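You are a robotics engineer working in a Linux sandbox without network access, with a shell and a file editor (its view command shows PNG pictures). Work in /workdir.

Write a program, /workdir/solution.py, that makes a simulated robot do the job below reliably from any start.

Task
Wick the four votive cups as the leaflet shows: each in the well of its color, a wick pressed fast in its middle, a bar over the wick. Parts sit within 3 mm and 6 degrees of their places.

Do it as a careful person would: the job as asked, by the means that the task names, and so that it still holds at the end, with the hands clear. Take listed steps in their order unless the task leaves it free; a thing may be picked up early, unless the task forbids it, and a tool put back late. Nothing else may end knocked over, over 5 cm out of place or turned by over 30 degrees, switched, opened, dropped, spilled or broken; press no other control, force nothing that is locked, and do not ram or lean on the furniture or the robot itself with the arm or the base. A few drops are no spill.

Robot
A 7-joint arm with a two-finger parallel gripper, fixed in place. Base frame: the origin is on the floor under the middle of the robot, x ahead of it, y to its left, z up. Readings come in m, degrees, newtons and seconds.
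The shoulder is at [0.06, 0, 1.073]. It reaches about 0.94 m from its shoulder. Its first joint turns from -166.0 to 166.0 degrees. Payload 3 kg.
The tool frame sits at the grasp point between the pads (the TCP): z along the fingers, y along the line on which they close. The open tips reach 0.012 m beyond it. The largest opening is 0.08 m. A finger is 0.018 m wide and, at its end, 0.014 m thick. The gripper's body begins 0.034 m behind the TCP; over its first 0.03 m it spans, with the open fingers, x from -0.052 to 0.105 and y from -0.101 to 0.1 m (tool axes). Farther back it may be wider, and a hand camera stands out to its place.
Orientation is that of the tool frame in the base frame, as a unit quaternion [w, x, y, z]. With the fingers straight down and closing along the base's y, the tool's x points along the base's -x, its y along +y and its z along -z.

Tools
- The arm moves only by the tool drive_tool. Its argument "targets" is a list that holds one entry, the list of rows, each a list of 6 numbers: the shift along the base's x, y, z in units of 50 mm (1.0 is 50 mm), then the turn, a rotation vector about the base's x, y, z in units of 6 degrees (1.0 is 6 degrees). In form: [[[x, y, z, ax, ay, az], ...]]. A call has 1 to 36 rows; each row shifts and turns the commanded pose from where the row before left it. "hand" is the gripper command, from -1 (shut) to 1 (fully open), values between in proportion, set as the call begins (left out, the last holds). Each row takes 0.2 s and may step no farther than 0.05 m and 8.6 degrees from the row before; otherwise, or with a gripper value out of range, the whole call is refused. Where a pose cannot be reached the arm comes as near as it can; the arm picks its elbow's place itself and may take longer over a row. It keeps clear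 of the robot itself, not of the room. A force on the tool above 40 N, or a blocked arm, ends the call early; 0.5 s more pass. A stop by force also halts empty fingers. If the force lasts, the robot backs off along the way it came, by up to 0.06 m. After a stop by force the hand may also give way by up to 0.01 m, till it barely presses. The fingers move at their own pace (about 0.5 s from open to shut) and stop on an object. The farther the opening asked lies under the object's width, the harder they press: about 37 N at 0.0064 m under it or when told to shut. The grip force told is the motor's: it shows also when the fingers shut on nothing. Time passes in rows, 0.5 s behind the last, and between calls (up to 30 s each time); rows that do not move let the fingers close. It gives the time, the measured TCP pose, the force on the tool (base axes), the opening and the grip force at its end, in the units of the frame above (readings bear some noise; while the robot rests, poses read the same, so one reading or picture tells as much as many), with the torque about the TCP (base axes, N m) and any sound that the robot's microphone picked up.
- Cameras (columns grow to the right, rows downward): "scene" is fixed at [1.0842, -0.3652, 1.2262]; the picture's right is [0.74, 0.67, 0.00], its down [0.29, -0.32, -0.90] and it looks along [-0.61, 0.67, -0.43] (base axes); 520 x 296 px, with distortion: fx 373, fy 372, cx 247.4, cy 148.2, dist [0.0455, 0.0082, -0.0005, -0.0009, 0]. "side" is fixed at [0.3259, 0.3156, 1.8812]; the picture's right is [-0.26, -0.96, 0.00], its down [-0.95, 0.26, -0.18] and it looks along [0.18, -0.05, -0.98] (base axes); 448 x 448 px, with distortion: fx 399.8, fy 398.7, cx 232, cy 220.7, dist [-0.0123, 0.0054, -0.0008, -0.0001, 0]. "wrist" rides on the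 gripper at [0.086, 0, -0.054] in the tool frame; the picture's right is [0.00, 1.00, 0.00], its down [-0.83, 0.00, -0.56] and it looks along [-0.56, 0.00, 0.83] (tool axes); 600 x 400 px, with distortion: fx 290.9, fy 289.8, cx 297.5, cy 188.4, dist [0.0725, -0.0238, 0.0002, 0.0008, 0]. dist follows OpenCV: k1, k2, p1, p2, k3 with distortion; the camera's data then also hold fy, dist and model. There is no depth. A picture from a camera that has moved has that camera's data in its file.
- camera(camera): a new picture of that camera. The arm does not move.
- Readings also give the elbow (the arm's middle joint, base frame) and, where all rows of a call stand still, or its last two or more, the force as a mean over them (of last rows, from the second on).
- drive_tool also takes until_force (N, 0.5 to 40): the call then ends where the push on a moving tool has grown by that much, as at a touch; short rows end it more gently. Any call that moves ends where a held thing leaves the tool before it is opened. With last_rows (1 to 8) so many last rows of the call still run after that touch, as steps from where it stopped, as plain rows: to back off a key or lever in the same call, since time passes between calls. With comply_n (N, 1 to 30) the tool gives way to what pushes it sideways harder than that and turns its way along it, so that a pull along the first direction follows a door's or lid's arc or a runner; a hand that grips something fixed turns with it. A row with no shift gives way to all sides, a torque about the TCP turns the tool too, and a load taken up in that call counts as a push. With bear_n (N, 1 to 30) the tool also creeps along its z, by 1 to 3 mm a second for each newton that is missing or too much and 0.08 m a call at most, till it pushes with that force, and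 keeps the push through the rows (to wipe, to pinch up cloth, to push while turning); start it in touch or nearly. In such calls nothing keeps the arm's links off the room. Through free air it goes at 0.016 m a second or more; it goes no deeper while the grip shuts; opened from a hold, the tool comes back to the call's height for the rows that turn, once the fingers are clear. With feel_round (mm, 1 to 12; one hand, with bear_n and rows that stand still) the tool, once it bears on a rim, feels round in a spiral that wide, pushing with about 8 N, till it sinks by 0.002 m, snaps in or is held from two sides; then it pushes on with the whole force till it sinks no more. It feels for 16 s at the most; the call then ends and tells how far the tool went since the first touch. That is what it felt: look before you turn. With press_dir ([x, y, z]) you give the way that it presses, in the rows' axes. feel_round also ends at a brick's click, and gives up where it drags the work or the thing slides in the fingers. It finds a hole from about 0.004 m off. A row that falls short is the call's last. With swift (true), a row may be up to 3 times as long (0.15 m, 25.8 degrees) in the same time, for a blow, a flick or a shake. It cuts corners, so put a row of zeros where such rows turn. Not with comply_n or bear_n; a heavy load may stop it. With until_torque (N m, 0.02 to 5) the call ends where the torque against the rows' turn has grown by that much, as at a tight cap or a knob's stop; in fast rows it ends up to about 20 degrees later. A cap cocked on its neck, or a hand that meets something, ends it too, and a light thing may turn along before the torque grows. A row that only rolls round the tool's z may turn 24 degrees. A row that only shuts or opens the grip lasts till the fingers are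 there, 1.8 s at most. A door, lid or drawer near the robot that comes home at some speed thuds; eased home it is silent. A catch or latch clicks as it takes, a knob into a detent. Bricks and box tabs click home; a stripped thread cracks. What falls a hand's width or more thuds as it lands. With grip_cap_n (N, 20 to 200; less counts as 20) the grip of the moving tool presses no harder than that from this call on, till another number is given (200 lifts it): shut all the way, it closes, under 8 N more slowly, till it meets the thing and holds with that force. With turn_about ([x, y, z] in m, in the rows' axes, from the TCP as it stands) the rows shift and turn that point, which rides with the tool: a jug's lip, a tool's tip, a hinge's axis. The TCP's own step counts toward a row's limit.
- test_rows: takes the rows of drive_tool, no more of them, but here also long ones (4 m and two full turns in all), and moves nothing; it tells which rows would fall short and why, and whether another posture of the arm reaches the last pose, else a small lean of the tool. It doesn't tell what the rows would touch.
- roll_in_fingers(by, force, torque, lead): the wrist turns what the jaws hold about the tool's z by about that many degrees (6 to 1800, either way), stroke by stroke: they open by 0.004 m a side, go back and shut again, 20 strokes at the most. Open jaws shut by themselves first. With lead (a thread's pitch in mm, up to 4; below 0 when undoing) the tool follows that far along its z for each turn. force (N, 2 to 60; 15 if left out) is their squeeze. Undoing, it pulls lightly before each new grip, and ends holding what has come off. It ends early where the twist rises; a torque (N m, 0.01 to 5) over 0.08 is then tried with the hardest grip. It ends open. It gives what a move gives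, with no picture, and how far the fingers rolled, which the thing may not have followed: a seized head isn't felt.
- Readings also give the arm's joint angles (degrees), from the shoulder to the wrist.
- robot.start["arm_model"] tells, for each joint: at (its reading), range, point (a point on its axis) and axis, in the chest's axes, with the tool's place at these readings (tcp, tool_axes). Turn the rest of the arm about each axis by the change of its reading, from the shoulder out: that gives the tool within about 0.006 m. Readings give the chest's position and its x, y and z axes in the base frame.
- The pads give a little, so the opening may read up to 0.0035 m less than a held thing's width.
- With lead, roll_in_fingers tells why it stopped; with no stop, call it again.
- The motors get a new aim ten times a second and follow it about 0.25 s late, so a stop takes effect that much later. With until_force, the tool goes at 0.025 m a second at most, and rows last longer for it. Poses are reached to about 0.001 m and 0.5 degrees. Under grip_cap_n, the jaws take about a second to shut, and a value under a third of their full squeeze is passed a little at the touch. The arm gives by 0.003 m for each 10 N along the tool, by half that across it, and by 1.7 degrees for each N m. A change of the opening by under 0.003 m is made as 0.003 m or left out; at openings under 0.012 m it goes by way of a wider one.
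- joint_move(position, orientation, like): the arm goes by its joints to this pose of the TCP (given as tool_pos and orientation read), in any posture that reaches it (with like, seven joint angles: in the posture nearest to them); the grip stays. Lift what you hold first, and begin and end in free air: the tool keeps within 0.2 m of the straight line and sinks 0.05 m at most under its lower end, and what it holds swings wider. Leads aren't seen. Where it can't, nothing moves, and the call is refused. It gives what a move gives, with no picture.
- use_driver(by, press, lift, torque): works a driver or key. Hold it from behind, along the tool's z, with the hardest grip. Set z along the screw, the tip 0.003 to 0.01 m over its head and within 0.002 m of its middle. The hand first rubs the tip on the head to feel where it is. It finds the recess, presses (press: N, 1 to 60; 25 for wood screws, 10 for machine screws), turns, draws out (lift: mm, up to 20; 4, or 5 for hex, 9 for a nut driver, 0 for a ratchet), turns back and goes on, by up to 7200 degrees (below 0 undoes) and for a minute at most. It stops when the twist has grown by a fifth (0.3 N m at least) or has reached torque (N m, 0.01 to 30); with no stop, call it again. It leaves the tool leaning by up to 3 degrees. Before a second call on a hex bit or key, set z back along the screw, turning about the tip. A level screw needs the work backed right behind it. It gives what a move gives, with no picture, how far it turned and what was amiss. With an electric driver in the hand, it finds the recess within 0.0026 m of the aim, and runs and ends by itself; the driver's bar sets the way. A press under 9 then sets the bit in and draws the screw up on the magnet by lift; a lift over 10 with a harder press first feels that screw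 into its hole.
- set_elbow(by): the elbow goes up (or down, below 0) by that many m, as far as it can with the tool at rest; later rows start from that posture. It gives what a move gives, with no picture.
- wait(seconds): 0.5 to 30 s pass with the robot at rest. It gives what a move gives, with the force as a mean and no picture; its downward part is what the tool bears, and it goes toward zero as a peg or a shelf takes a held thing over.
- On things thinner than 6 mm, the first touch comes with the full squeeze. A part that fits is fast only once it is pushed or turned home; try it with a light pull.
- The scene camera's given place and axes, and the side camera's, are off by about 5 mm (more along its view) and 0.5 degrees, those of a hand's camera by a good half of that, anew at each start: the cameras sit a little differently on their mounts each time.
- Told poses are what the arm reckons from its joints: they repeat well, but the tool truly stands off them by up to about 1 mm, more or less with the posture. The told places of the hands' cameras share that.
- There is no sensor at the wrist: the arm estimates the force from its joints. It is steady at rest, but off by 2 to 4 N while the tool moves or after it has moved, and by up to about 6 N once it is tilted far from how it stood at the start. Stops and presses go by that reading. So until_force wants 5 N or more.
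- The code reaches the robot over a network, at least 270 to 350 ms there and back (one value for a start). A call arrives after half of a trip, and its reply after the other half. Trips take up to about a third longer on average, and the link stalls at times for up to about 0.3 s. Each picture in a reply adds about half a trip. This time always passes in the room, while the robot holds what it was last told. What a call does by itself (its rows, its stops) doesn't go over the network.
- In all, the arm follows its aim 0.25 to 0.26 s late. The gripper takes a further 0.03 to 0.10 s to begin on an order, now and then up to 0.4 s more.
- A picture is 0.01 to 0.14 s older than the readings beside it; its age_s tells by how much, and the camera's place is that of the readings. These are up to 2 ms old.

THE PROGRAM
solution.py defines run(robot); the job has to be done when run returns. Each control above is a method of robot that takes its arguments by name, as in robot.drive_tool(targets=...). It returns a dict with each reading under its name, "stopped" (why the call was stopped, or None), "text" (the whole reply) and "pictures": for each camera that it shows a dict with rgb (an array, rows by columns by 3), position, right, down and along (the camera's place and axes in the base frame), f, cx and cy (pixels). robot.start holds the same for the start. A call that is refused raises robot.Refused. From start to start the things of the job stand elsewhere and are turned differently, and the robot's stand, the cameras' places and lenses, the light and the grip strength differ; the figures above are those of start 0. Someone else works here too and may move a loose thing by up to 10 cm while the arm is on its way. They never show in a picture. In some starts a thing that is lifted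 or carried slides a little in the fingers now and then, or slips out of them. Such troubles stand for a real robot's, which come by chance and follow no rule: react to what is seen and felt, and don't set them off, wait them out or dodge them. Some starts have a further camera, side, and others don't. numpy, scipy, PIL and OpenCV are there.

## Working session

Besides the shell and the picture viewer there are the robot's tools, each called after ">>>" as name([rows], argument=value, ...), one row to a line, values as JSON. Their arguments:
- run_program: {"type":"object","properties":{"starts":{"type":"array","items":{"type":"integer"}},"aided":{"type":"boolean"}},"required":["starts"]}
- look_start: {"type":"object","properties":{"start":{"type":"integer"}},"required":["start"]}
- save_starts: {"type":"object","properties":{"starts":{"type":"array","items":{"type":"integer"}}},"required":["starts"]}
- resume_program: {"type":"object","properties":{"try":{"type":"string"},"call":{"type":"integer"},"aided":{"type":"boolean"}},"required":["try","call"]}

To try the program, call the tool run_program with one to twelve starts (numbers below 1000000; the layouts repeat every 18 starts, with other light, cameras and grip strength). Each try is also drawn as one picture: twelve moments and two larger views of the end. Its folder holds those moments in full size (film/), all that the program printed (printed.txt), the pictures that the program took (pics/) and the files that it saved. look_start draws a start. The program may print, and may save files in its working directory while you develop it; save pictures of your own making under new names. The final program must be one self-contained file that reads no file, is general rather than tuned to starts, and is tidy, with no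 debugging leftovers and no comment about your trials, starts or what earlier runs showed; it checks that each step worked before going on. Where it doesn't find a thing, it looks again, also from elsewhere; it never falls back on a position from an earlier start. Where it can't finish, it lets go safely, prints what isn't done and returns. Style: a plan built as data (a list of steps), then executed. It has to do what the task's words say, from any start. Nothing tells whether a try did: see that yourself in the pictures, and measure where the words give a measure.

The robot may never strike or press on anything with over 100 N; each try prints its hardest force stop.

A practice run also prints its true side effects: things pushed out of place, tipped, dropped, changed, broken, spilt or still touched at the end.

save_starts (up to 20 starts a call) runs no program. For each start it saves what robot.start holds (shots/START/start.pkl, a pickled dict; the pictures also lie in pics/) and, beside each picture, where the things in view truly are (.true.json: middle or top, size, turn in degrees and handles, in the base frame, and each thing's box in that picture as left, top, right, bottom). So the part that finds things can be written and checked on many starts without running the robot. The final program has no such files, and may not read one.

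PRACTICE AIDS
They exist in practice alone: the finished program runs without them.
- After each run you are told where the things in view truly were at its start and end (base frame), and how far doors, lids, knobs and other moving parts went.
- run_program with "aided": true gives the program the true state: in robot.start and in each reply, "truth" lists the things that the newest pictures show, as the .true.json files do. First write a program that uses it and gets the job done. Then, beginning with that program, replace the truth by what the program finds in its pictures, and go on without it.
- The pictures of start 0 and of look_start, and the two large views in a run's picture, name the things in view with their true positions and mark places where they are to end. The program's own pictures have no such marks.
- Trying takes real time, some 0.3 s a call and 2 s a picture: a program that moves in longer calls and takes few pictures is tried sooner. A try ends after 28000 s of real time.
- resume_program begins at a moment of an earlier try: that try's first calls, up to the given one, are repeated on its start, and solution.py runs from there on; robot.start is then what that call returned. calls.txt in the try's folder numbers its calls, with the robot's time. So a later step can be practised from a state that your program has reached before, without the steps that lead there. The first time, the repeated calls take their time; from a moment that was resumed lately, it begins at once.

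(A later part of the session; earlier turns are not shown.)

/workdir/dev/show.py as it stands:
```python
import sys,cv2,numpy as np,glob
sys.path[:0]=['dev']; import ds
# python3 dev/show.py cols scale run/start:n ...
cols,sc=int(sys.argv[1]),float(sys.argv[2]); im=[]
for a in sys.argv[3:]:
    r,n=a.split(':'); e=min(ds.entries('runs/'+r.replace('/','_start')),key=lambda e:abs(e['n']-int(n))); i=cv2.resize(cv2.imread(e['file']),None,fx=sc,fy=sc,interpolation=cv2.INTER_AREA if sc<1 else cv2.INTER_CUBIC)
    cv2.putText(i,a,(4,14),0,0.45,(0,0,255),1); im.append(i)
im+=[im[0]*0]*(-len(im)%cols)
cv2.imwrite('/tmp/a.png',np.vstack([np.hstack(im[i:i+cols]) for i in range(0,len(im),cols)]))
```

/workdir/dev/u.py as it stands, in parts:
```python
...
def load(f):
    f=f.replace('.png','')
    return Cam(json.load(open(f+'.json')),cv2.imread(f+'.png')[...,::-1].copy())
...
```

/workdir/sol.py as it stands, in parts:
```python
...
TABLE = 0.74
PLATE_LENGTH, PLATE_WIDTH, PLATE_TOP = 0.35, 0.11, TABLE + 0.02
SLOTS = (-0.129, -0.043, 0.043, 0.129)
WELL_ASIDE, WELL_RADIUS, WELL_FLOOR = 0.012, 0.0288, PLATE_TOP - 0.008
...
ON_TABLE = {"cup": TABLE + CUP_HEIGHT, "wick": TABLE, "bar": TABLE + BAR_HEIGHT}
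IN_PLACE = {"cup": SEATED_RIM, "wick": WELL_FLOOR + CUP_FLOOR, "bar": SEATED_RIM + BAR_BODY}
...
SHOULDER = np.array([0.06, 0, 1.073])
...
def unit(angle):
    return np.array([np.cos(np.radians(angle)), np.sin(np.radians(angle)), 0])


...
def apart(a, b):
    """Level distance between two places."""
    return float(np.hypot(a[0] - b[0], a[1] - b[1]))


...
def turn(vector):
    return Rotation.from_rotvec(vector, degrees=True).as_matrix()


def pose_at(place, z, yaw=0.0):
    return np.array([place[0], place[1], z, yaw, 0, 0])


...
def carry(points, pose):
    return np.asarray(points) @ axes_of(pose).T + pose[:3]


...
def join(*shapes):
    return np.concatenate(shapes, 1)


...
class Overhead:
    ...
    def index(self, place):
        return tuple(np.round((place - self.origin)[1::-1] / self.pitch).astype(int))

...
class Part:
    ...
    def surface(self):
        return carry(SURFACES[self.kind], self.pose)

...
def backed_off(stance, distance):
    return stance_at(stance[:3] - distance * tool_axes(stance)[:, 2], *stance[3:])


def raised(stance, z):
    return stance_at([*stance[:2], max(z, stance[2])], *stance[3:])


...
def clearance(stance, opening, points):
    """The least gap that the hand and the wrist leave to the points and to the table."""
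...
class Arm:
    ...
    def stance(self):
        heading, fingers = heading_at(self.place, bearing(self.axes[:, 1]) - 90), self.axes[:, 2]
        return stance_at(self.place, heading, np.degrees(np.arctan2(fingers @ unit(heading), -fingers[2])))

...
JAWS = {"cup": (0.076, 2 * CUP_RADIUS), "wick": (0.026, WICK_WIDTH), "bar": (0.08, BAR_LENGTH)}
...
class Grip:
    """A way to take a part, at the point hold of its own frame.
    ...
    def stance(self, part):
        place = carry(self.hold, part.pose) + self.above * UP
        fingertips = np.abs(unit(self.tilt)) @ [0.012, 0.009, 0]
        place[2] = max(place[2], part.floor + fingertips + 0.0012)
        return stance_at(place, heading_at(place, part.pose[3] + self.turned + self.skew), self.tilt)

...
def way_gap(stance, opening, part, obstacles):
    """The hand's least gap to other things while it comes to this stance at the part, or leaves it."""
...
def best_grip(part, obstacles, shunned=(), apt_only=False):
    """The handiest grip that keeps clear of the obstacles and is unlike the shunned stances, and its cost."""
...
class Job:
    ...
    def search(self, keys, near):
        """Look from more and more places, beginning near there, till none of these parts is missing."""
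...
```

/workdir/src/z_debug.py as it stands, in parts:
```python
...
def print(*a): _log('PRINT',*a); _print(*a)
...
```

```bash
cd /workdir && python3 dev/show.py 2 1 059/251:69 059/251:71 059/251:76 059/251:82; grep -n "leaflet\|calibrate" runs/059_start251/out.txt | head -3 | cut -c1-250; python3 - <<'E'
import json
L=json.load(open('/workdir/runs/059_start251/log.json'))
S={}
for l in L:
    if l['n']<90:
        for t in l['truth'] or []: S[(t['name'],tuple(round(x,2) for x in t['centre']))]=t
for k,t in S.items(): print(t['name'],t['centre'],t.get('yaw'),t.get('size'))
E
grep -n "green\|PULL\|SLID\|PRINT" runs/059_start254/out.txt | sed 's/  */ /g' | cut -c1-260 | sed -n 1,60p; cat runs/059_start254/trials.txt
```

```text
10:  37.3 #20   calibrate 8 ([ 0.0005 -0.0002  0.0032 -0.1775 -0.0116 -0.101 ],[ 0.1874  0.7154  0.76   -4.4761  0.      0.    ],0.8738)
pouring plate [0.188, 0.715, 0.75] -5.0 [0.35, 0.11, 0.02]
white votive cup [0.026, 0.554, 0.766] -26.0 [0.056, 0.056, 0.052]
votive wick [0.344, 0.601, 0.777] 6.0 [0.02, 0.02, 0.075]
centering bar [0.325, 0.501, 0.747] -173.0 [0.074, 0.016, 0.014]
green votive cup [0.166, 0.536, 0.766] -82.0 [0.056, 0.056, 0.052]
votive wick [0.398, 0.744, 0.777] -20.0 [0.02, 0.02, 0.075]
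centering bar [0.466, 0.584, 0.747] 122.0 [0.074, 0.016, 0.014]
blue votive cup [-0.067, 0.758, 0.766] -103.0 [0.056, 0.056, 0.052]
votive wick [0.444, 0.764, 0.777] 19.0 [0.02, 0.02, 0.075]
centering bar [0.472, 0.478, 0.747] 100.0 [0.074, 0.016, 0.014]
red votive cup [-0.2, 0.47, 0.766] -63.0 [0.056, 0.056, 0.052]
votive wick [0.489, 0.736, 0.777] -83.0 [0.02, 0.02, 0.075]
centering bar [0.532, 0.548, 0.747] 88.0 [0.074, 0.016, 0.014]
sealed travel tin [-0.42, 0.54, 0.75] 0.0 [0.05, 0.05, 0.021]
match pack [-0.42, 0.65, 0.748] 0.0 [0.056, 0.036, 0.017]
blue mailer right inner wall [-0.533, 0.55, 0.741] None None
leaflet [0.201, 0.954, 0.873] 4.0 [0.42, 0.193, 0.265]
white votive cup [0.06, 0.736, 0.851] -30.0 [0.056, 0.056, 0.052]
white votive cup [0.06, 0.737, 0.8] -30.0 [0.056, 0.056, 0.052]
white votive cup [0.06, 0.738, 0.778] -30.0 [0.056, 0.056, 0.052]
green votive cup [0.146, 0.73, 0.851] -72.0 [0.056, 0.056, 0.052]
green votive cup [0.146, 0.731, 0.801] -72.0 [0.056, 0.056, 0.052]
green votive cup [0.146, 0.73, 0.778] -72.0 [0.056, 0.056, 0.052]
blue votive cup [-0.062, 0.854, 0.766] -101.0 [0.056, 0.056, 0.052]
11: 41.9 #20 stock + <cup white [0.1852 0.658 0.792 0. ] l0 p0 s0.92 m0> <cup blue [0.0282 0.6434 0.792 0. ] l0 p0 s0.88 m0> <cup red [0.1097 0.7358 0.792 0. ] l0 p0 s0.88 m0> <cup green [0.1109 0.574 0.792 0. ] l0 p0 s0.79 m0> <bar [ 0.4067 0.4704 0.754 150. 
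33: 125.6 #59 > seat_cup green
34: 125.6 #59 > approach <cup green [0.1103 0.5755 0.792 0. ] l0 p0 s0.92 m0> <g 120+0 t0+0 h(0, 0, -0.012) w0.056>
39: 142.0 #68 = pick_up <cup green [0.1103 0.5753 0.792 0. ] l0 p0 s0.93 m0> <g 120+0 t0+0 h(0, 0, -0.012) w0.056> -> True
46: 157.6 #76 > check_seat cup green
111: 290.6 #156 PULL {"c": "white", "depth": 1, "seen": true, "z": 0.754, "wz": 0.76, "tilt": 0, "hand": [-0.3, -0.11], "op": 0.0012, "F": [0.9, -0.1, 0.9, 1.1, 1.6, -6.5], "quick": false}
113: 294.9 #158 > fix_wick green
129: 328.4 #177 > make_fast green
131: 335.6 #183 > wick_offset green (,)
146: 370.3 #202 PRINT wick in the blue cup: the wick slipped out of the fingers
209: 516.1 #293 PULL {"c": "red", "depth": 1, "seen": true, "z": 0.756, "wz": 0.762, "tilt": 0, "hand": [0.06, -0.15], "op": 0.0012, "F": [1.4, 0.2, 1.1, 2.6, -6.4], "quick": false}
240: 566.8 #325 SLID {"c": "white", "inside": "plain", "n": 325, "miss": [-0.17, -0.3], "bar": [[0.414, 0.662, 0.806], 0, -0.2], "text": []}
249: 576.4 #332 > lay_bar green
258: 608.0 #350 > wick_offset green (,)
288: 629.3 #370 SLID {"c": "green", "inside": "plain", "n": 370, "miss": [0.26, 0.82], "bar": [[0.349, 0.605, 0.806], 0, -0.3], "text": []}
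289: 632.0 #371 > check_seat bar green
293: 639.3 #377 > wick_offset green (,)
317: 679.8 #402 SLID {"c": "blue", "inside": "askew", "n": 402, "miss": [-0.22, -0.41], "bar": [[0.285, 0.549, 0.806], 0, 11.7], "text": []}
324: 696.8 #415 PRINT bar on the blue cup: the bar does not sit in its place
346: 754.9 #449 PULL {"c": "blue", "depth": 1, "seen": false, "z": 0.752, "wz": 0.762, "tilt": 0, "hand": [-0.01, 0.26], "op": 0.0012, "F": [1.2, 0.9, -0.7, 2.3, -3.7], "quick": false}
348: 764.0 #455 PULL {"c": "blue", "depth": 1, "seen": false, "z": 0.752, "wz": 0.762, "tilt": 0, "hand": [-0.01, 0.26], "op": 0.0012, "F": [1.8, 0.1, -0.4, 5.0, -7.6], "quick": false}
350: 774.7 #462 PULL {"c": "blue", "depth": 2, "seen": false, "z": 0.752, "wz": 0.762, "tilt": 1, "hand": [-0.01, 0.26], "op": 0.0012, "F": [0.8, 1.1, 0.1, 3.6, 1.5, -6.2], "quick": false}
365: 808.4 #486 PULL {"c": "blue", "depth": 1, "seen": true, "z": 0.755, "wz": 0.761, "tilt": 0, "hand": [-0.05, -0.1], "op": 0.0012, "F": [1.3, 0.3, -0.6, 2.2, -3.4], "quick": false}
385: 863.6 #516 SLID {"c": "blue", "inside": "again", "n": 516, "miss": [-0.24, -0.19], "bar": [[0.286, 0.549, 0.806], 0, -0.3], "text": []}
423: 915.0 #553 SLID {"c": "red", "inside": "plain", "n": 553, "miss": [0.3, 0.75], "bar": [[0.221, 0.492, 0.806], 0, -0.3], "text": []}
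458: 945.2 #576 > lay_bar green
459: 945.2 #576 > check_seat bar green
463: 953.3 #582 > wick_offset green (,)
467: 953.3 #582 > check_seat cup green
484: 972.3 #594 PRINT All four cups are wicked.
["white", true, true, [107, [0.503, -0.087, 1.059]], [107, [0.505, -0.071, 1.053]], ["white votive cup", [0.415, 0.662, 0.778], 0, [0.414, 0.662, 0.796], 0, [0.414, 0.662, 0.806], 0]]
["green", false, true, [108, [0.503, -0.087, 1.058]], [96, [0.506, -0.058, 0.005]], ["green votive cup", [0.349, 0.605, 0.778], 0, [0.35, 0.605, 0.796], 0, [0.349, 0.605, 0.806], 0]]
["blue", true, true, [108, [0.503, -0.088, 1.059]], [108, [0.505, -0.072, 1.053]], ["blue votive cup", [0.285, 0.548, 0.778], 0, [0.286, 0.549, 0.796], 0, [0.286, 0.549, 0.806], 0]]
["red", true, true, [108, [0.502, -0.087, 1.058]], [109, [0.504, -0.071, 1.052]], ["red votive cup", [0.221, 0.492, 0.778], 0, [0.221, 0.492, 0.796], 0, [0.221, 0.492, 0.806], 0]]
```

View /tmp/a.png

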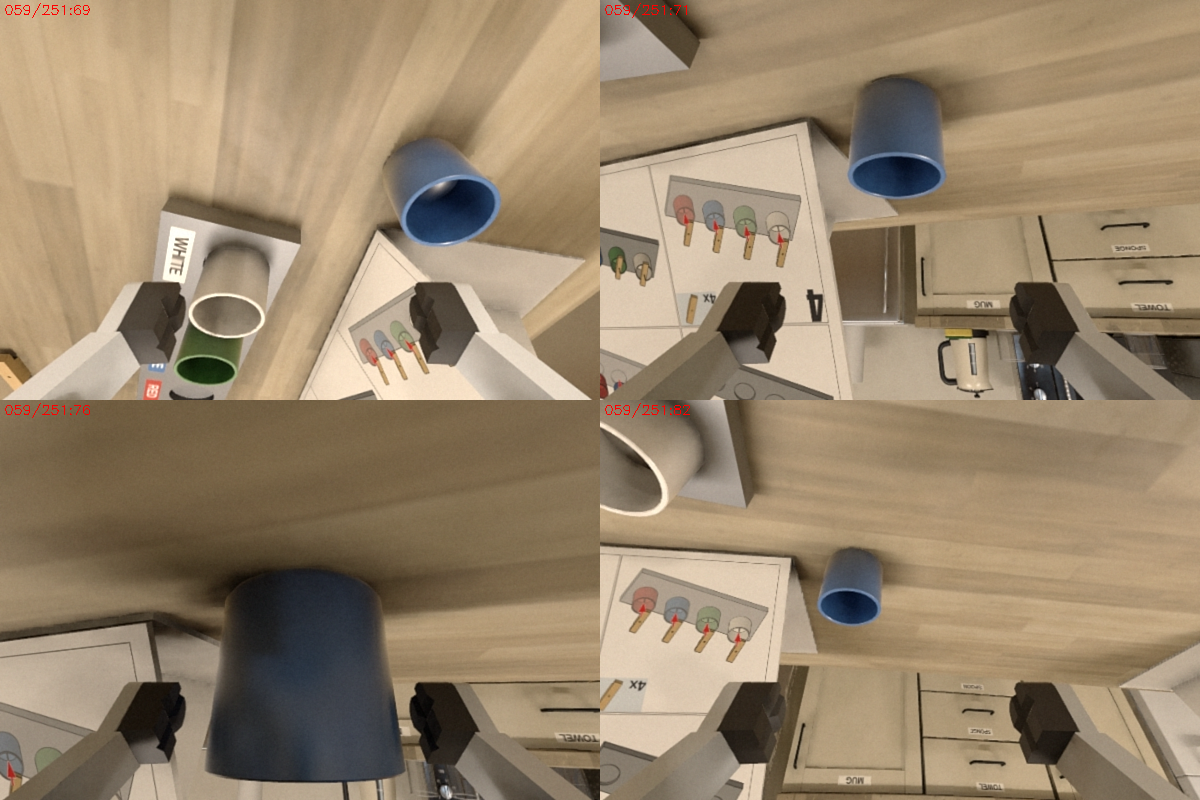

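```bash
cd /workdir && ls dev | tr '\n' ' '; ls shots/0 shots/0/pics; python3 - <<'E'
import json,glob
f=glob.glob('/workdir/shots/17/pics/*scene*.true.json')+glob.glob('/workdir/shots/17/*scene*.true.json'); d=json.load(open(f[0])); print(str(d)[:900])
E
```

```text
shots/0:
pics
start.pkl

shots/0/pics:
000_scene.json
000_scene.png
000_scene.true.json
000_side.json
000_side.png
000_side.true.json
000_wrist.json
000_wrist.png
000_wrist.true.json
{'time_s': 0.0, 'things': [{'name': 'pouring plate', 'centre': [0.188, 0.715, 0.75], 'size': [0.35, 0.11, 0.02], 'yaw': -5.0, 'tilt': 0, 'foot_top_z': [0.74, 0.76], 'box': [122, 144, 223, 204]}, {'name': 'white votive cup', 'centre': [0.026, 0.554, 0.766], 'size': [0.056, 0.056, 0.052], 'yaw': -26.0, 'tilt': 0, 'foot_top_z': [0.74, 0.792], 'box': [208, 179, 234, 212]}, {'name': 'votive wick', 'centre': [0.344, 0.601, 0.777], 'size': [0.02, 0.02, 0.075], 'yaw': 6.0, 'tilt': 0, 'foot_top_z': [0.74, 0.815], 'box': [232, 132, 239, 157]}, {'name': 'centering bar', 'centre': [0.325, 0.501, 0.747], 'size': [0.074, 0.016, 0.014], 'yaw': -173.0, 'tilt': 0, 'foot_top_z': [0.74, 0.754], 'box': [266, 152, 272, 164]}, {'name': 'green votive cup', 'centre': [0.166, 0.536, 0.766], 'size': [0.056, 0.056, 0.052], 'yaw': -82.0, 'tilt': 0, 'foot_top_z': [0.74, 0.792], 'box': [232, 158, 256, 186]}, {'name':
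```

```bash
cd /workdir && sed -n 129,160p runs/059_start254/out.txt | sed 's/  */ /g' | cut -c1-200; sed -n 258,290p runs/059_start254/out.txt | sed 's/  */ /g' | cut -c1-170
```

```text
 328.4 #177 > make_fast green
 330.7 #179 m plate q0.91 d [-0.1 0.4 -0.1 0. 0. 0. ] tool [-12.3 42.5 125. ] err [-0.3 0.1 0.4] tilt 0
 335.6 #183 > wick_offset green (,)
 335.6 #183 m rim q0.86 d [-0.5 -0.2 0.1 0. 0.1 0. ] tool [-0.4 40.1 67.8] err [0.4 0.3 0.1] tilt 0
 335.6 #183 m rim q0.82 d [-0.7 -0.7 -0. 0. 0. 0. ] tool [ 0.7 -39.9 68.8] err [ 0.2 -0.2 -0. ] tilt 0
 335.6 #183 < wick_offset -> [ 0.0007 -0.0007 0. ]
 337.9 #185 m rim q0.89 d [-0.6 -0.4 0.4 0. 0.1 0.1] tool [-0.6 0.2 55.4] err [0.3 0.1 0.4] tilt 0
 345.8 #189 m rim q0.85 d [-0.7 -0.8 0.2 0. 0. 0. ] tool [-0. 0.2 37.4] err [ 0.2 -0.4 0.2] tilt 0
 350.1 #192 < make_fast -> True
 350.1 #192 > fix_wick blue
 350.1 #192 > approach <wick [0.7199 0.3406 0.74 0. ] l0 p0 s0.81 m0> <g 30+0 t0+0 h(0, 0, 0.067) w0.0024>
 354.9 #194 m wick q0.83 d [ 0.1 -0.6 0. 0. 0.1 0.1] tool [ -0.6 0. 167.4] err [-0.2 -1.2 0. ] tilt 0
 357.9 #196 m wick q0.71 d [ 0.3 -0.1 -0. 0. -0.2 -0.1] tool [ -1.2 -0.8 102. ] err [ 0.1 -1.3 -0. ] tilt 0
 363.2 #199 m wick q0.78 d [-0.7 0.2 0. 0. 0. -0. ] tool [ 0.2 0.1 67.7] err [-0.5 -1.1 0. ] tilt 0
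 363.2 #199 < approach -> True
 367.0 #201 = pick_up <wick [0.7205 0.3409 0.74 0. ] l0 p0 s0.83 m0> <g 30+0 t0+0 h(0, 0, 0.067) w0.0024> -> True
 370.3 #202 STOP stopped in row 13: the held thing left the tool; the commanded pose is now the measured one ['stopped in row 13: the held thing left the tool; the commanded pose is now the measured o
 370.3 #202 PRINT wick in the blue cup: the wick slipped out of the fingers
 373.9 #204 > fix_wick blue
 373.9 #204 > search ((wick,None)) [0.5374 0.4467 0.8471]
 378.0 #206 stock + <wick [0.5704 0.4336 0.74 0. ] l0 p0 s0.94 m0?> -
 378.0 #206 examine <wick [0.5704 0.4336 0.74 0. ] l0 p0 s0.94 m0?>
 386.7 #212 recognise <wick [0.5701 0.4338 0.7399 0.0018] l0 p0 s0.85 m0> mid [0.5701 0.4338 0.7774] truth ([0.571, 0.434, 0.777], 0) cpu 0.6
 386.7 #212 > approach <wick [0.5701 0.4338 0.7399 0.0018] l0 p0 s0.90 m0> <g 45+0 t0+0 h(0, 0, 0.067) w0.0024>
 393.4 #214 m wick q0.76 d [ 0.2 0.3 0. 0. -0. -0. ] tool [ -0.7 -2.1 167.3] err [-0.1 -0.8 0. ] tilt 0
 396.4 #216 m wick q0.83 d [-0.3 -0.2 0. 0. -0.1 -0.1] tool [ -0.2 0.8 101.9] err [-0.4 -1. 0. ] tilt 0
 401.6 #219 m wick q0.75 d [ 0.1 0.1 0. 0. -0.1 -0.1] tool [-0.8 -0.1 68. ] err [-0.3 -0.8 0. ] tilt 0
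 401.6 #219 < approach -> True
 405.4 #221 = pick_up <wick [0.5707 0.4332 0.74 0. ] l0 p0 s0.90 m0> <g 45+0 t0+0 h(0, 0, 0.067) w0.0024> -> True
 412.1 #224 m plate q0.92 d [ 0.3 -0.4 -0.1 0. 0. 0. ] tool [-11.9 -43.6 129.6] err [ 0. -0.3 0.3] tilt 0
 412.1 #224 > line_up 0.0005
 412.1 #225 m wick q0.61 d [-0.1 0.1 0.6 0. 0.1 -0.1] tool [-0.5 -0.4 66.8] err [ 1.4 -0.6 1.2] tilt 0
 608.0 #350 > wick_offset green (,)
 608.0 #350 m rim q0.86 d [-0.5 -0.1 0.2 0. 0.1 0. ] tool [-0.2 40.3 67.6] err [ 0.3 -0.1 0.2] tilt 0
 608.0 #350 m rim q0.83 d [-0.7 -0.5 0. 0. 0. 0. ] tool [ -0.7 -39.4 68.5] err [ 0. -0.5 0. ] tilt 0
 608.0 #350 < wick_offset -> [ 0.0007 -0.0006 0. ]
 611.8 #352 > line_up 
 611.8 #353 m bar q0.93 d [-0.2 -0.3 0.4 0.1 -0.2 0.4] tool [-0.2 0.1 5.5] err [ 0.1 -1. 0.1] tilt 0
 611.8 #353 m rim q0.78 d [-0.3 -0.3 0.2 0. 0. 0.1] tool [ 0.3 0.4 53.4] err [ 0.4 -0.4 0.2] tilt 0
 613.7 #354 miss [1.36 0.15] False
 613.7 #355 m bar q0.95 d [-1.1 0.3 -0.4 -0. -0.1 0.1] tool [-0.8 0.1 6. ] err [-0.3 0. -0.6] tilt 0
 613.7 #355 m rim q0.80 d [-0.6 -0.2 -0. 0. 0. -0. ] tool [-1. 1. 53.4] err [ 0.2 -0.2 -0. ] tilt 0
 615.6 #356 miss [0.76 0.76] False
 615.6 #357 m bar q0.93 d [-0.4 -0.5 0.6 0.1 -0.3 0.7] tool [0.2 0.1 5.2] err [ 0.3 -0.7 0.3] tilt 0
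 615.6 #357 m rim q0.83 d [-0.6 -0.2 -0. 0. -0. 0. ] tool [-1. 1. 53.5] err [ 0.1 -0.2 -0. ] tilt 0
 617.5 #358 miss [-0.33 0.83] False
 617.5 #359 m bar q0.95 d [-0.9 0.3 -0.3 0.2 -0. 0.1] tool [-0.7 0.1 5.9] err [ 0. -0.4 -0.4] tilt 0
 617.5 #359 m rim q0.82 d [-0.4 -0.2 0.2 0. 0. 0. ] tool [-0.7 0. 53.4] err [ 0.3 -0.2 0.2] tilt 0
 619.5 #360 miss [ 0.92 -0.2 ] False
 619.5 #361 m bar q0.96 d [-0.5 -0.5 -0.1 0.3 -0.2 0.4] tool [-0.3 0.2 5.6] err [ 0.6 -1. -0.2] tilt 0
 619.5 #361 m rim q0.81 d [-0.4 -0.5 0.1 0. 0. 0. ] tool [-1.6 -0.3 53.3] err [ 0.4 -0.6 0.1] tilt 0
 621.4 #362 miss [-0.36 -0.54] False
 621.4 #363 m bar q0.95 d [-0.3 0. 0.3 0.1 -0.1 0.5] tool [-0.1 0.1 5.4] err [ 0.6 -1.5 0. ] tilt 0
 621.4 #363 m rim q0.82 d [-0.6 -0.2 0.1 0. 0. 0. ] tool [-2. 0.6 53.3] err [ 0.1 -0.3 0.1] tilt 0
 623.3 #364 miss [-0.99 0.46] False
 623.3 #365 m bar q0.95 d [-0.8 0.1 -0.1 -0.1 -0. 0.1] tool [-0.7 0.1 5.9] err [-0.2 -0.1 -0.4] tilt 0
 623.3 #365 m rim q0.81 d [-0.7 -0.3 0.1 0. 0. 0. ] tool [-1.1 1. 53.4] err [ 0.1 -0.3 0.1] tilt 0
 625.1 #366 miss [0.6 0.82] False
 625.1 #367 m bar q0.95 d [-0.6 -0.1 -0. 0. 0.2 0.3] tool [-0.4 0. 5.7] err [-0. -0.3 -0.2] tilt 0
 625.1 #367 m rim q0.81 d [-0.7 -0.3 0.1 0. 0. 0. ] tool [-1.1 1. 53.4] err [ 0.1 -0.3 0.1] tilt 0
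 625.1 #367 miss [0.26 0.82] True
 625.1 #367 < line_up -> [ 0.35 0.6047 0.8518 130.9877 0.1675 0.3434]
 629.3 #370 SLID {"c": "green", "inside": "plain", "n": 370, "miss": [0.26, 0.82], "bar": [[0.349, 0.605, 0.806], 0, -0.3], "text": []}
 632.0 #371 > check_seat bar green
 634.1 #373 m plate q0.91 d [-0.2 0. -0. -0. 0. 0. ] tool [-11.7 42.5 124.4] err [-0.7 -0.4 0.4] tilt 0
```

```bash
cd /workdir && cat > dev/t58.py <<'E'
import re,glob,json,numpy as np
np.set_printoptions(precision=2,suppress=True,linewidth=200)
R=[];SD=[]
for d in sorted(glob.glob('runs/056_*')+glob.glob('runs/059_*')):
    T={t[0]:t[1] for t in map(json.loads,open(d+'/trials.txt'))}
    pulls={}; cur=None; off=None; bars=[]; S={}
    for l in open(d+'/out.txt'):
        m=re.search(r'> make_fast (\w+)',l)
        if m: cur=m[1]; pulls.setdefault(cur,0)
        if ' PULL ' in l: pulls[cur]+=1
        m=re.search(r'< wick_offset -> \[(.*?)\]',l)
        if m: off=np.array(m[1].split(),float)*1000
        if '> line_up' in l: bars=[]
        m=re.search(r'm bar q.*d \[(.*?)\] tool \[(.*?)\] err \[(.*?)\]',l)
        if m: bars.append(np.array(m[2].split()+m[1].split()[4:],float))
        if ' SLID ' in l:
            r=json.loads(l.split(' SLID ')[1]); b=np.array(bars)
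            if len(b)>2: SD.append(b.std(0,ddof=1))
            S[r['c']]=[np.hypot(*r['miss']),*r['miss'],np.hypot(*off[:2]),pulls[r['c']],len(b),b[-1,0]-b[:,0].mean(),T.get(r['c'],-1),int(d[-3:])]
    R+=S.values()
R=np.array(R,float); print(len(R)); print(R[np.argsort(-R[:,0])][:10]); print(R[np.argsort(-R[:,3])][:8]); print('no press',(R[:,4]==0).sum(),R[R[:,4]==0][:,3]); print('sd held',np.median(SD,0),np.max(SD,0)); print(np.percentile(R[:,5],[50,90,100]))
E
python3 dev/t58.py
```

```text
79
[[  1.65   1.65  -0.01   0.22   2.     4.     0.     1.   213.  ]
 [  1.24   1.23   0.14   0.73   0.     3.    -0.4    1.   212.  ]
 [  0.86   0.26   0.82   0.92   0.     8.    -0.03   0.   254.  ]
 [  0.81   0.3    0.75   0.81   1.     5.     0.22   1.   254.  ]
 [  0.78   0.48   0.61   0.6    2.     4.    -0.1    1.   251.  ]
 [  0.76  -0.63  -0.43   0.32   1.     5.    -0.06   1.   251.  ]
 [  0.72   0.58  -0.42   0.36   1.     5.     0.32   1.   249.  ]
 [  0.69   0.67  -0.16   0.36  20.     9.    -0.04   1.   218.  ]
 [  0.66  -0.59   0.3    0.36   1.     3.     0.1    1.   214.  ]
 [  0.66   0.48  -0.45   0.36   2.     2.    -0.05   1.   222.  ]]
[[  0.38  -0.38  -0.     1.2    0.     2.     0.     1.   250.  ]
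 [  0.18  -0.14   0.11   1.12   1.     2.     0.3    1.   252.  ]
 [  0.15  -0.15   0.02   0.98   1.     1.     0.     1.   213.  ]
 [  0.66   0.52  -0.4    0.98   1.     1.     0.     1.   216.  ]
 [  0.86   0.26   0.82   0.92   0.     8.    -0.03   0.   254.  ]
 [  0.27   0.26  -0.07   0.81   1.     5.     0.04   1.   218.  ]
 [  0.81   0.3    0.75   0.81   1.     5.     0.22   1.   254.  ]
 [  0.44  -0.16   0.41   0.76   1.     2.    -0.05   1.   218.  ]]
no press 3 [0.73 1.2  0.92]
sd held [0.19 0.04 0.13 0.09 0.12] [0.54 0.13 0.37 0.26 1.07]
[2. 5. 9.]
```

```bash
cd /workdir && python3 - <<'E'
import json,numpy as np
for run,ns,c in(('059_start254',range(185,193),'green'),):
    for l in json.load(open(f'runs/{run}/log.json')):
        if l['n'] in ns or l['n'] in(179,370,373):
            cu=[t for t in l['truth'] if c in t['name']][0]; w=min((t for t in l['truth'] if 'wick' in t['name']),key=lambda t:np.hypot(*np.subtract(t['centre'],cu['centre'])[:2]))
            print(l['n'],l['tool_pos'],l['opening'],cu['centre'],cu['foot_top_z'],cu['tilt'],w['centre'],w['foot_top_z'],w['tilt'])
E
grep -B16 'SLID.*"miss": \[1.65' runs/056_start213/out.txt | sed 's/  */ /g' | cut -c1-170;  sed -n 113,128p runs/059_start254/out.txt | sed 's/  */ /g' | cut -c1-200
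```

```text
179 [0.3499, 0.6052, 0.8853] 0.0161 [0.349, 0.605, 0.778] [0.752, 0.804] 0 [0.35, 0.605, 0.796] [0.758, 0.833] 0
185 [0.3501, 0.6049, 0.8591] 0.0161 [0.349, 0.605, 0.778] [0.752, 0.804] 0 [0.35, 0.605, 0.796] [0.758, 0.833] 0
188 [0.3498, 0.6052, 0.8413] 0.0012 [0.349, 0.605, 0.778] [0.752, 0.804] 0 [0.35, 0.605, 0.796] [0.758, 0.833] 0
190 [0.3499, 0.6049, 0.8452] 0.0012 [0.349, 0.605, 0.782] [0.756, 0.808] 0 [0.35, 0.605, 0.799] [0.762, 0.837] 0
370 [0.3503, 0.6038, 0.8514] 0.0226 [0.349, 0.605, 0.778] [0.752, 0.804] 0 [0.35, 0.605, 0.796] [0.758, 0.833] 0
373 [0.3498, 0.6053, 0.8844] 0.0226 [0.349, 0.605, 0.778] [0.752, 0.804] 0 [0.35, 0.605, 0.796] [0.758, 0.833] 0
 820.7 #481 > wick_offset blue
 822.9 #483 m rim q0.96 d [-0.9 0.2 -0.3 0. -0.1 -0.1] tool [-0.2 40.2 68. ] err [-0.3 -1.2 -0.3] tilt 0
 825.2 #485 m rim q0.94 d [-0.5 0.3 -0. 0. -0.1 -0. ] tool [ -0.3 -38.6 68.5] err [ 0.1 -1.2 -0. ] tilt 0
 825.2 #485 < wick_offset -> [-0.0001 0.0002 0. ]
 828.8 #487 > line_up 
 828.8 #488 m bar q0.96 d [-0.3 -0.7 -0.2 -0. -0.2 1.8] tool [-0.1 -0.1 6. ] err [-0.8 -1.3 -0.1] tilt 2
 830.5 #490 m bar q0.98 d [-0. 0.1 -0.5 -0. 0. 0.1] tool [-0.4 -0. 6.3] err [-0.6 -1. 0.5] tilt 0
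 830.5 #490 m rim q0.91 d [-0.9 0. -0. 0. -0. -0.1] tool [ 0.5 0.5 53.8] err [-0.3 -1.4 -0. ] tilt 0
 832.4 #491 miss [0.52 0.76] False
 832.4 #492 m bar q0.92 d [-0.1 0.2 -0.6 0.3 0.2 0. ] tool [-0.7 -0.1 6.5] err [-0.2 -1.8 0.6] tilt 0
 832.4 #492 m rim q0.88 d [-0.8 -0.2 0.2 0. -0. -0.1] tool [ 1.6 -0.2 53.8] err [-0.1 -1.7 0.2] tilt 0
 834.2 #493 miss [ 1.87 -0.02] False
 834.2 #494 m bar q0.98 d [-0.1 -0. -0.6 0.2 0.1 0.1] tool [-0.4 -0.1 6.3] err [-0.2 -2. 0.6] tilt 0
 834.2 #494 m rim q0.88 d [-0.8 -0.2 0.1 0. -0. -0.1] tool [ 1.6 -0.2 53.8] err [-0.2 -1.7 0.1] tilt 0
 834.2 #494 miss [ 1.65 -0.01] True
 834.2 #494 < line_up -> [ 0.2748 0.6 0.8516 85.5394 0.075 0.1303]
 838.0 #497 SLID {"c": "blue", "inside": "again", "n": 497, "miss": [1.65, -0.01], "bar": [[0.275, 0.601, 0.806], 0, 0.3], "text": []}
 294.9 #158 > fix_wick green
 294.9 #158 > approach <wick [0.5413 0.4399 0.74 0. ] l0 p0 s0.92 m0> <g 45+0 t0+0 h(0, 0, 0.067) w0.0024>
 299.2 #160 m wick q0.79 d [ 0.7 0. 0. 0. -0.1 -0.1] tool [ -0.5 -0.8 166.5] err [ 0.5 -1.2 0. ] tilt 0
 302.0 #162 m wick q0.66 d [-0.1 0.6 0. 0. 0.1 0.1] tool [ -0.7 0.4 102.8] err [ 0.4 -0.6 0. ] tilt 0
 307.3 #165 m wick q0.76 d [ 1. 1. -0. 0. -0. -0.] tool [-1.9 -1.2 66.1] err [ 1.3 0.3 -0. ] tilt 0
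 307.3 #165 < approach -> True
 310.9 #167 = pick_up <wick [0.5423 0.4413 0.74 0. ] l0 p0 s0.92 m0> <g 45+0 t0+0 h(0, 0, 0.067) w0.0024> -> True
 317.7 #170 m plate q0.92 d [ 0.3 -0.1 -0.1 0.1 0. 0. ] tool [-11.5 42.2 129.4] err [-0.2 -0.2 0.5] tilt 0
 317.7 #170 > line_up 0.0005
 317.7 #171 m wick q0.56 d [-0.7 0.5 -1.5 0. -0.1 0. ] tool [-1.1 -0. 68.7] err [-0.4 -0.2 -1.7] tilt 0
 317.7 #171 m rim q0.89 d [-0.5 -0.3 0.1 0. 0. 0. ] tool [ 0.3 -0.1 85.9] err [ 0.5 -0.1 0.1] tilt 0
 320.2 #172 miss [ 1.32 -0.1 ] False
 320.2 #173 m wick q0.64 d [-1. 0.3 -1. 0. -0.1 0.1] tool [-0.7 -0. 67.9] err [-0.2 -0.1 -1. ] tilt 0
 320.2 #173 m rim q0.92 d [-0.8 -0.3 0.1 0. 0. 0. ] tool [-1.1 0.5 85.9] err [ 0.2 -0.2 0.1] tilt 0
 320.2 #173 miss [-0.37 0.53] True
 320.2 #173 < line_up -> [ 0.3498 0.6049 0.822 0. -0.0614 0.1022]
```

```bash
cd /workdir && cat > dev/t59.py <<'E'
import glob,json,sys,pickle,numpy as np
L={}
for d in sorted(glob.glob('runs/05[6-9]_*')):
    k=int(d.split('start')[1])%18; S={}
    for l in json.load(open(d+'/log.json')):
        if l['n']>20: break
        for t in l['truth'] or []:
            if t.get('size'): S[(t['name'],tuple(round(x,3) for x in t['centre']))]=t
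    T=list(S.values()); n=lambda s:sum(s in t['name'] for t in T)
    if (n('cup'),n('wick'),n('bar'),n('leaflet'),n('plate'))==(4,4,4,1,1): L[k]=T
print(sorted(L)); pickle.dump(L,open('dev/layouts.pkl','wb'))
# observed shifts
import re
for d in sorted(glob.glob('runs/0[45]*_*')):
    try: E=json.load(open(d+'/log.json'))
    except Exception: continue
    if not E or not E[0].get('truth'): continue
    for l in open(d+'/out.txt'):
        m=re.search(r'stock \+ <(\w+) (\w*) ?\[(.*?)\].*?> - <(\w+) (\w*) ?\[(.*?)\]',l)
        if m and m[1]==m[4] and '?' not in l:
            a,b=np.array(m[3].split(),float),np.array(m[6].split(),float)
            if np.hypot(*(a-b)[:2])<0.12: print(d[5:],m[1],'shift %.3f r %.2f->%.2f'%(np.hypot(*(a-b)[:2]),np.hypot(b[0]-.06,b[1]),np.hypot(a[0]-.06,a[1])))
E
python3 dev/t59.py
cat > dev/t60.py <<'E'
import sys,pickle,numpy as np,collections,time
sys.path[:0]=['.','dev']
import sol; from sol import *
L=pickle.load(open('dev/layouts.pkl','rb')); rng=np.random.default_rng(1); C=collections.Counter(); bad=[]
RAD={'cup':0.028,'wick':0.01,'bar':0.038}
def inbox(t,p,m):
    l=(np.r_[p[:2],0]-np.r_[t['centre'][:2],0])@turn([0,0,t['yaw']]); return np.linalg.norm(np.maximum(np.abs(l[:2])-np.array(t['size'][:2])/2,0))<m
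for k,T in sorted(L.items()):
    pl=[t for t in T if 'plate' in t['name']][0]; lf=[t for t in T if 'leaflet' in t['name']][0]
    plate=Part('plate',pose_at(pl['centre'],PLATE_TOP,pl['yaw'])); leaf=Part('leaflet',pose_at(np.array(lf['centre'])-0.1*unit(lf['yaw']+90),TABLE,lf['yaw']))
    P={kind:[(t,Part(kind,pose_at(t['centre'],ON_TABLE[kind],t['yaw']*(kind=='bar')))) for t in T if kind in t['name']] for kind in RAD}
    seats=lambda kind,n:[Part(kind,pose_at(carry([u,WELL_ASIDE,0],plate.pose),IN_PLACE[kind],pl['yaw']+90)) for u in SLOTS[:n]]
    for kind in RAD:
        if kind not in sys.argv[1]: continue
        for i,(t,p) in enumerate(P[kind]):
            later=[x for kk in list(RAD)[list(RAD).index(kind)+1:] for x in P[kk]]
            others=(P[kind][i+1:] if kind=='cup' else [])+later
            fixed=[plate,leaf]+seats('cup',i if kind=='cup' else 4)+seats('wick',{'cup':0,'wick':3,'bar':4}[kind])
            obs=np.concatenate([x.surface() for x in fixed+[o for _,o in others]]); obs=obs[obs[:,2]>TABLE+0.001]
            for _ in range(int(sys.argv[2])):
                q=p.pose.copy(); q[:3]+=rng.uniform(0.05,0.1)*unit(rng.uniform(0,360)); q[3]+=rng.uniform(-20,20)*(kind=='bar')
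                if apart(q,SHOULDER)>0.9 or any(inbox(o,q,RAD[kind]+0.01) for o in [pl,lf]+[o for o,_ in others]): continue
                g,c=best_grip(Part(kind,q),obs); gap=g and way_gap(g.stance(Part(kind,q)),g.opening,Part(kind,q),obs)
                C[kind,'none' if not g else 'tight' if gap<0.009 else 'apt' if g.apt else 'move']+=1
                if not g: bad.append((k,kind,i,round(apart(q,SHOULDER),2),round(float(np.linalg.norm(leaf.surface()[:,:2]-q[:2],axis=1).min()),2),round(float(np.linalg.norm(plate.surface()[:,:2]-q[:2],axis=1).min()),2)))
print(sorted(C.items())); print(bad[:40])
E
(time python3 dev/t60.py cup 12) 2>&1 | grep -v "^$\|user\|sys" & (time python3 dev/t60.py wickbar 6) 2>&1 | grep -v "^$\|user\|sys"; wait
```

```text
[0, 1, 2, 3, 4, 5, 6, 7, 8, 9, 10, 11, 12, 13, 14, 15, 16, 17]
040_start72 bar shift 0.094 r 0.66->0.68
040_start75 cup shift 0.059 r 0.54->0.56
040_start76 cup shift 0.093 r 0.63->0.54
040_start76 wick shift 0.078 r 0.48->0.46
040_start76 wick shift 0.079 r 0.46->0.48
040_start83 wick shift 0.076 r 0.40->0.42
040_start83 wick shift 0.078 r 0.42->0.45
040_start83 wick shift 0.077 r 0.45->0.46
040_start83 wick shift 0.079 r 0.46->0.45
040_start83 wick shift 0.079 r 0.45->0.43
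040_start83 wick shift 0.076 r 0.43->0.40
040_start83 wick shift 0.077 r 0.40->0.43
040_start83 wick shift 0.078 r 0.43->0.45
040_start83 wick shift 0.078 r 0.45->0.46
040_start83 wick shift 0.076 r 0.45->0.43
040_start83 wick shift 0.077 r 0.43->0.40
040_start83 wick shift 0.080 r 0.40->0.42
040_start83 wick shift 0.077 r 0.46->0.45
040_start84 cup shift 0.075 r 0.75->0.74
040_start86 cup shift 0.017 r 0.54->0.54
040_start86 cup shift 0.017 r 0.54->0.54
040_start86 cup shift 0.017 r 0.54->0.54
040_start86 cup shift 0.019 r 0.54->0.54
040_start86 cup shift 0.019 r 0.54->0.54
041_start92 cup shift 0.046 r 0.58->0.60
042_start113 cup shift 0.080 r 0.75->0.83
043_start125 cup shift 0.096 r 0.77->0.86
043_start127 cup shift 0.055 r 0.67->0.70
043_start129 cup shift 0.051 r 0.64->0.59
044_start122 cup shift 0.082 r 0.39->0.39
046_start133 cup shift 0.067 r 0.63->0.57
050_start144 cup shift 0.090 r 0.52->0.61
050_start149 bar shift 0.089 r 0.65->0.74
051_start156 cup shift 0.051 r 0.60->0.64
052_start154 bar shift 0.079 r 0.51->0.43
052_start159 cup shift 0.099 r 0.62->0.64
052_start162 cup shift 0.065 r 0.52->0.52
052_start165 cup shift 0.054 r 0.50->0.50
054_start144 bar shift 0.070 r 0.87->0.86
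054_start147 cup shift 0.050 r 0.64->0.68
054_start149 cup shift 0.066 r 0.56->0.50
054_start152 cup shift 0.077 r 0.61->0.67
056_start220 cup shift 0.068 r 0.63->0.69
056_start221 cup shift 0.051 r 0.56->0.61
057_start225 cup shift 0.075 r 0.62->0.67
057_start229 cup shift 0.084 r 0.53->0.60
058_start240 cup shift 0.095 r 0.69->0.68
058_start247 cup shift 0.074 r 0.54->0.60
059_start251 cup shift 0.095 r 0.77->0.86
[(('cup', 'apt'), 673), (('cup', 'move'), 59), (('cup', 'none'), 5), (('cup', 'tight'), 2)]
[(13, 'cup', 2, 0.89, 0.11, 0.17), (13, 'cup', 2, 0.89, 0.08, 0.15), (13, 'cup', 2, 0.89, 0.08, 0.15), (13, 'cup', 2, 0.89, 0.1, 0.16), (13, 'cup', 2, 0.88, 0.13, 0.18)]
real	0m14.876s
[(('bar', 'apt'), 333), (('bar', 'move'), 54), (('bar', 'tight'), 5), (('wick', 'apt'), 263), (('wick', 'move'), 70), (('wick', 'none'), 1), (('wick', 'tight'), 1)]
[(17, 'wick', 2, 0.9, 0.12, 0.14)]
real	0m24.266s
```

```bash
cd /workdir && cat > dev/t61.py <<'E'
import sys,pickle,numpy as np,collections,time
sys.path[:0]=['.','dev']
import sol; from sol import *
L=pickle.load(open('dev/layouts.pkl','rb')); T=L[17]
pl=[t for t in T if 'plate' in t['name']][0]; lf=[t for t in T if 'leaflet' in t['name']][0]
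plate=Part('plate',pose_at(pl['centre'],PLATE_TOP,pl['yaw'])); leaf=Part('leaflet',pose_at(np.array(lf['centre'])-0.1*unit(lf['yaw']+90),TABLE,lf['yaw']))
seats=[Part('cup',pose_at(carry([u,WELL_ASIDE,0],plate.pose),IN_PLACE['cup'])) for u in SLOTS[:2]]
p=Part('cup',pose_at([-0.062,0.854],0.792)); print(leaf.pose, leaf.surface()[0], leaf.surface()[-29])
for h in(-0.012,-0.005):
  print('hold',h)
  for tilt in(0,10,15,20,25,30,35,40,45,-20,-30,-40):
    row=[]
    for turned in (range(40,160,10) if tilt>=0 else range(220,340,10)):
        g=Grip(turned,tilt,(0,0,h),*JAWS['cup'],0); s=g.stance(p); way=[backed_off(s,d) for d in(0,0.03,0.06,0.1)]+[raised(s,s[2]+0.03)]
        if not all(map(reachable,way)): row.append('     .     '); continue
        row.append('%3.0f/%3.0f/%3.0f'%tuple(1000*min(clearance(w,0.076,o) for w in way) for o in(leaf.surface(),np.concatenate([x.surface() for x in seats+[plate]]),np.array([[5,5,5.]]))))
    print('%3d'%tilt,' '.join(row))
E
python3 dev/t61.py; grep -A12 "stock + <cup.*0.85" runs/043_start125/out.txt | head -20 | cut -c1-190
```

```text
[0.20797565 0.85424359 0.74       4.         0.         0.        ] [-0.0015128   0.83959474  0.74      ] [-0.01092993  0.97426588  1.005     ]
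hold -0.012
  0      .           .           .           .           .           .           .           .           .           .           .           .     
 10      .           .           .           .           .           .           .           .           .           .           .           .     
 15      .           .           .           .           .           .           .           .           .           .           .           .     
 20      .           .           .           .           .           .           .           .           .           .           .           .     
 25      .           .           .           .        7/  6/ 26   0/  0/ 26   0/  0/ 26   0/  0/ 26      .           .           .           .     
 30      .           .           .       10/ 14/ 17   7/  0/ 17   5/  0/ 17   0/  0/ 17   0/  0/ 17   0/  0/ 17   0/  0/ 17      .           .     
 35      .           .        8/  8/  8   8/  8/  8   6/  0/  8   6/  0/  8   0/  0/  8   0/  0/  8   0/  0/  8   0/  0/  8      .           .     
 40      .           .       -1/ -1/ -1  -1/ -1/ -1  -1/ -1/ -1      .           .       -1/ -1/ -1  -1/ -1/ -1  -1/ -1/ -1  -1/ -1/ -1      .     
 45      .      -10/-10/-10 -10/-10/-10 -10/-10/-10      .           .           .           .      -10/-10/-10 -10/-10/-10 -10/-10/-10      .     
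-20      .           .           .           .           .           .           .           .           .           .           .           .     
-30      .           .           .        0/ 25/ 43   0/ 13/ 43   0/ 10/ 43   0/ 21/ 43   0/ 34/ 43      .           .           .           .     
-40      .           .       15/ 24/ 33  10/ 15/ 33   3/ 12/ 33      .           .        0/ 19/ 33      .           .           .           .     
hold -0.005
  0      .           .           .           .           .           .           .           .           .           .           .           .     
 10      .           .           .           .           .           .           .           .           .           .           .           .     
 15      .           .           .           .           .           .           .           .           .           .           .           .     
 20      .           .           .           .           .           .           .           .           .           .           .           .     
 25      .           .           .           .        6/ 12/ 33   6/  0/ 33   0/  0/ 33   0/  0/ 33   0/  4/ 33      .           .           .     
 30      .           .           .       12/ 17/ 24   6/  4/ 24   7/  0/ 24   0/  0/ 24   0/  0/ 24   0/  0/ 24   0/  2/ 24      .           .     
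 35      .           .       15/ 15/ 15  12/ 13/ 15   6/  0/ 15   7/  0/ 15   3/  0/ 15   0/  0/ 15   0/  0/ 15   0/  0/ 15   0/  0/ 15      .     
 40      .           .        6/  6/  6   6/  6/  6   6/  0/  6   6/  0/  6      .        0/  0/  6   0/  0/  6   0/  0/  6   0/  0/  6      .     
 45      .       -3/ -3/ -3  -3/ -3/ -3  -3/ -3/ -3      .           .           .           .       -3/ -3/ -3  -3/ -3/ -3  -3/ -3/ -3      .     
-20      .           .           .           .           .           .           .           .           .           .           .           .     
-30      .           .           .        0/ 26/ 50   0/ 15/ 50   0/ 14/ 50   0/ 24/ 50   0/ 38/ 50      .           .           .           .     
-40      .           .       17/ 29/ 40  12/ 21/ 40   6/ 12/ 40   3/  5/ 40      .        0/ 23/ 40      .           .           .           .     
```

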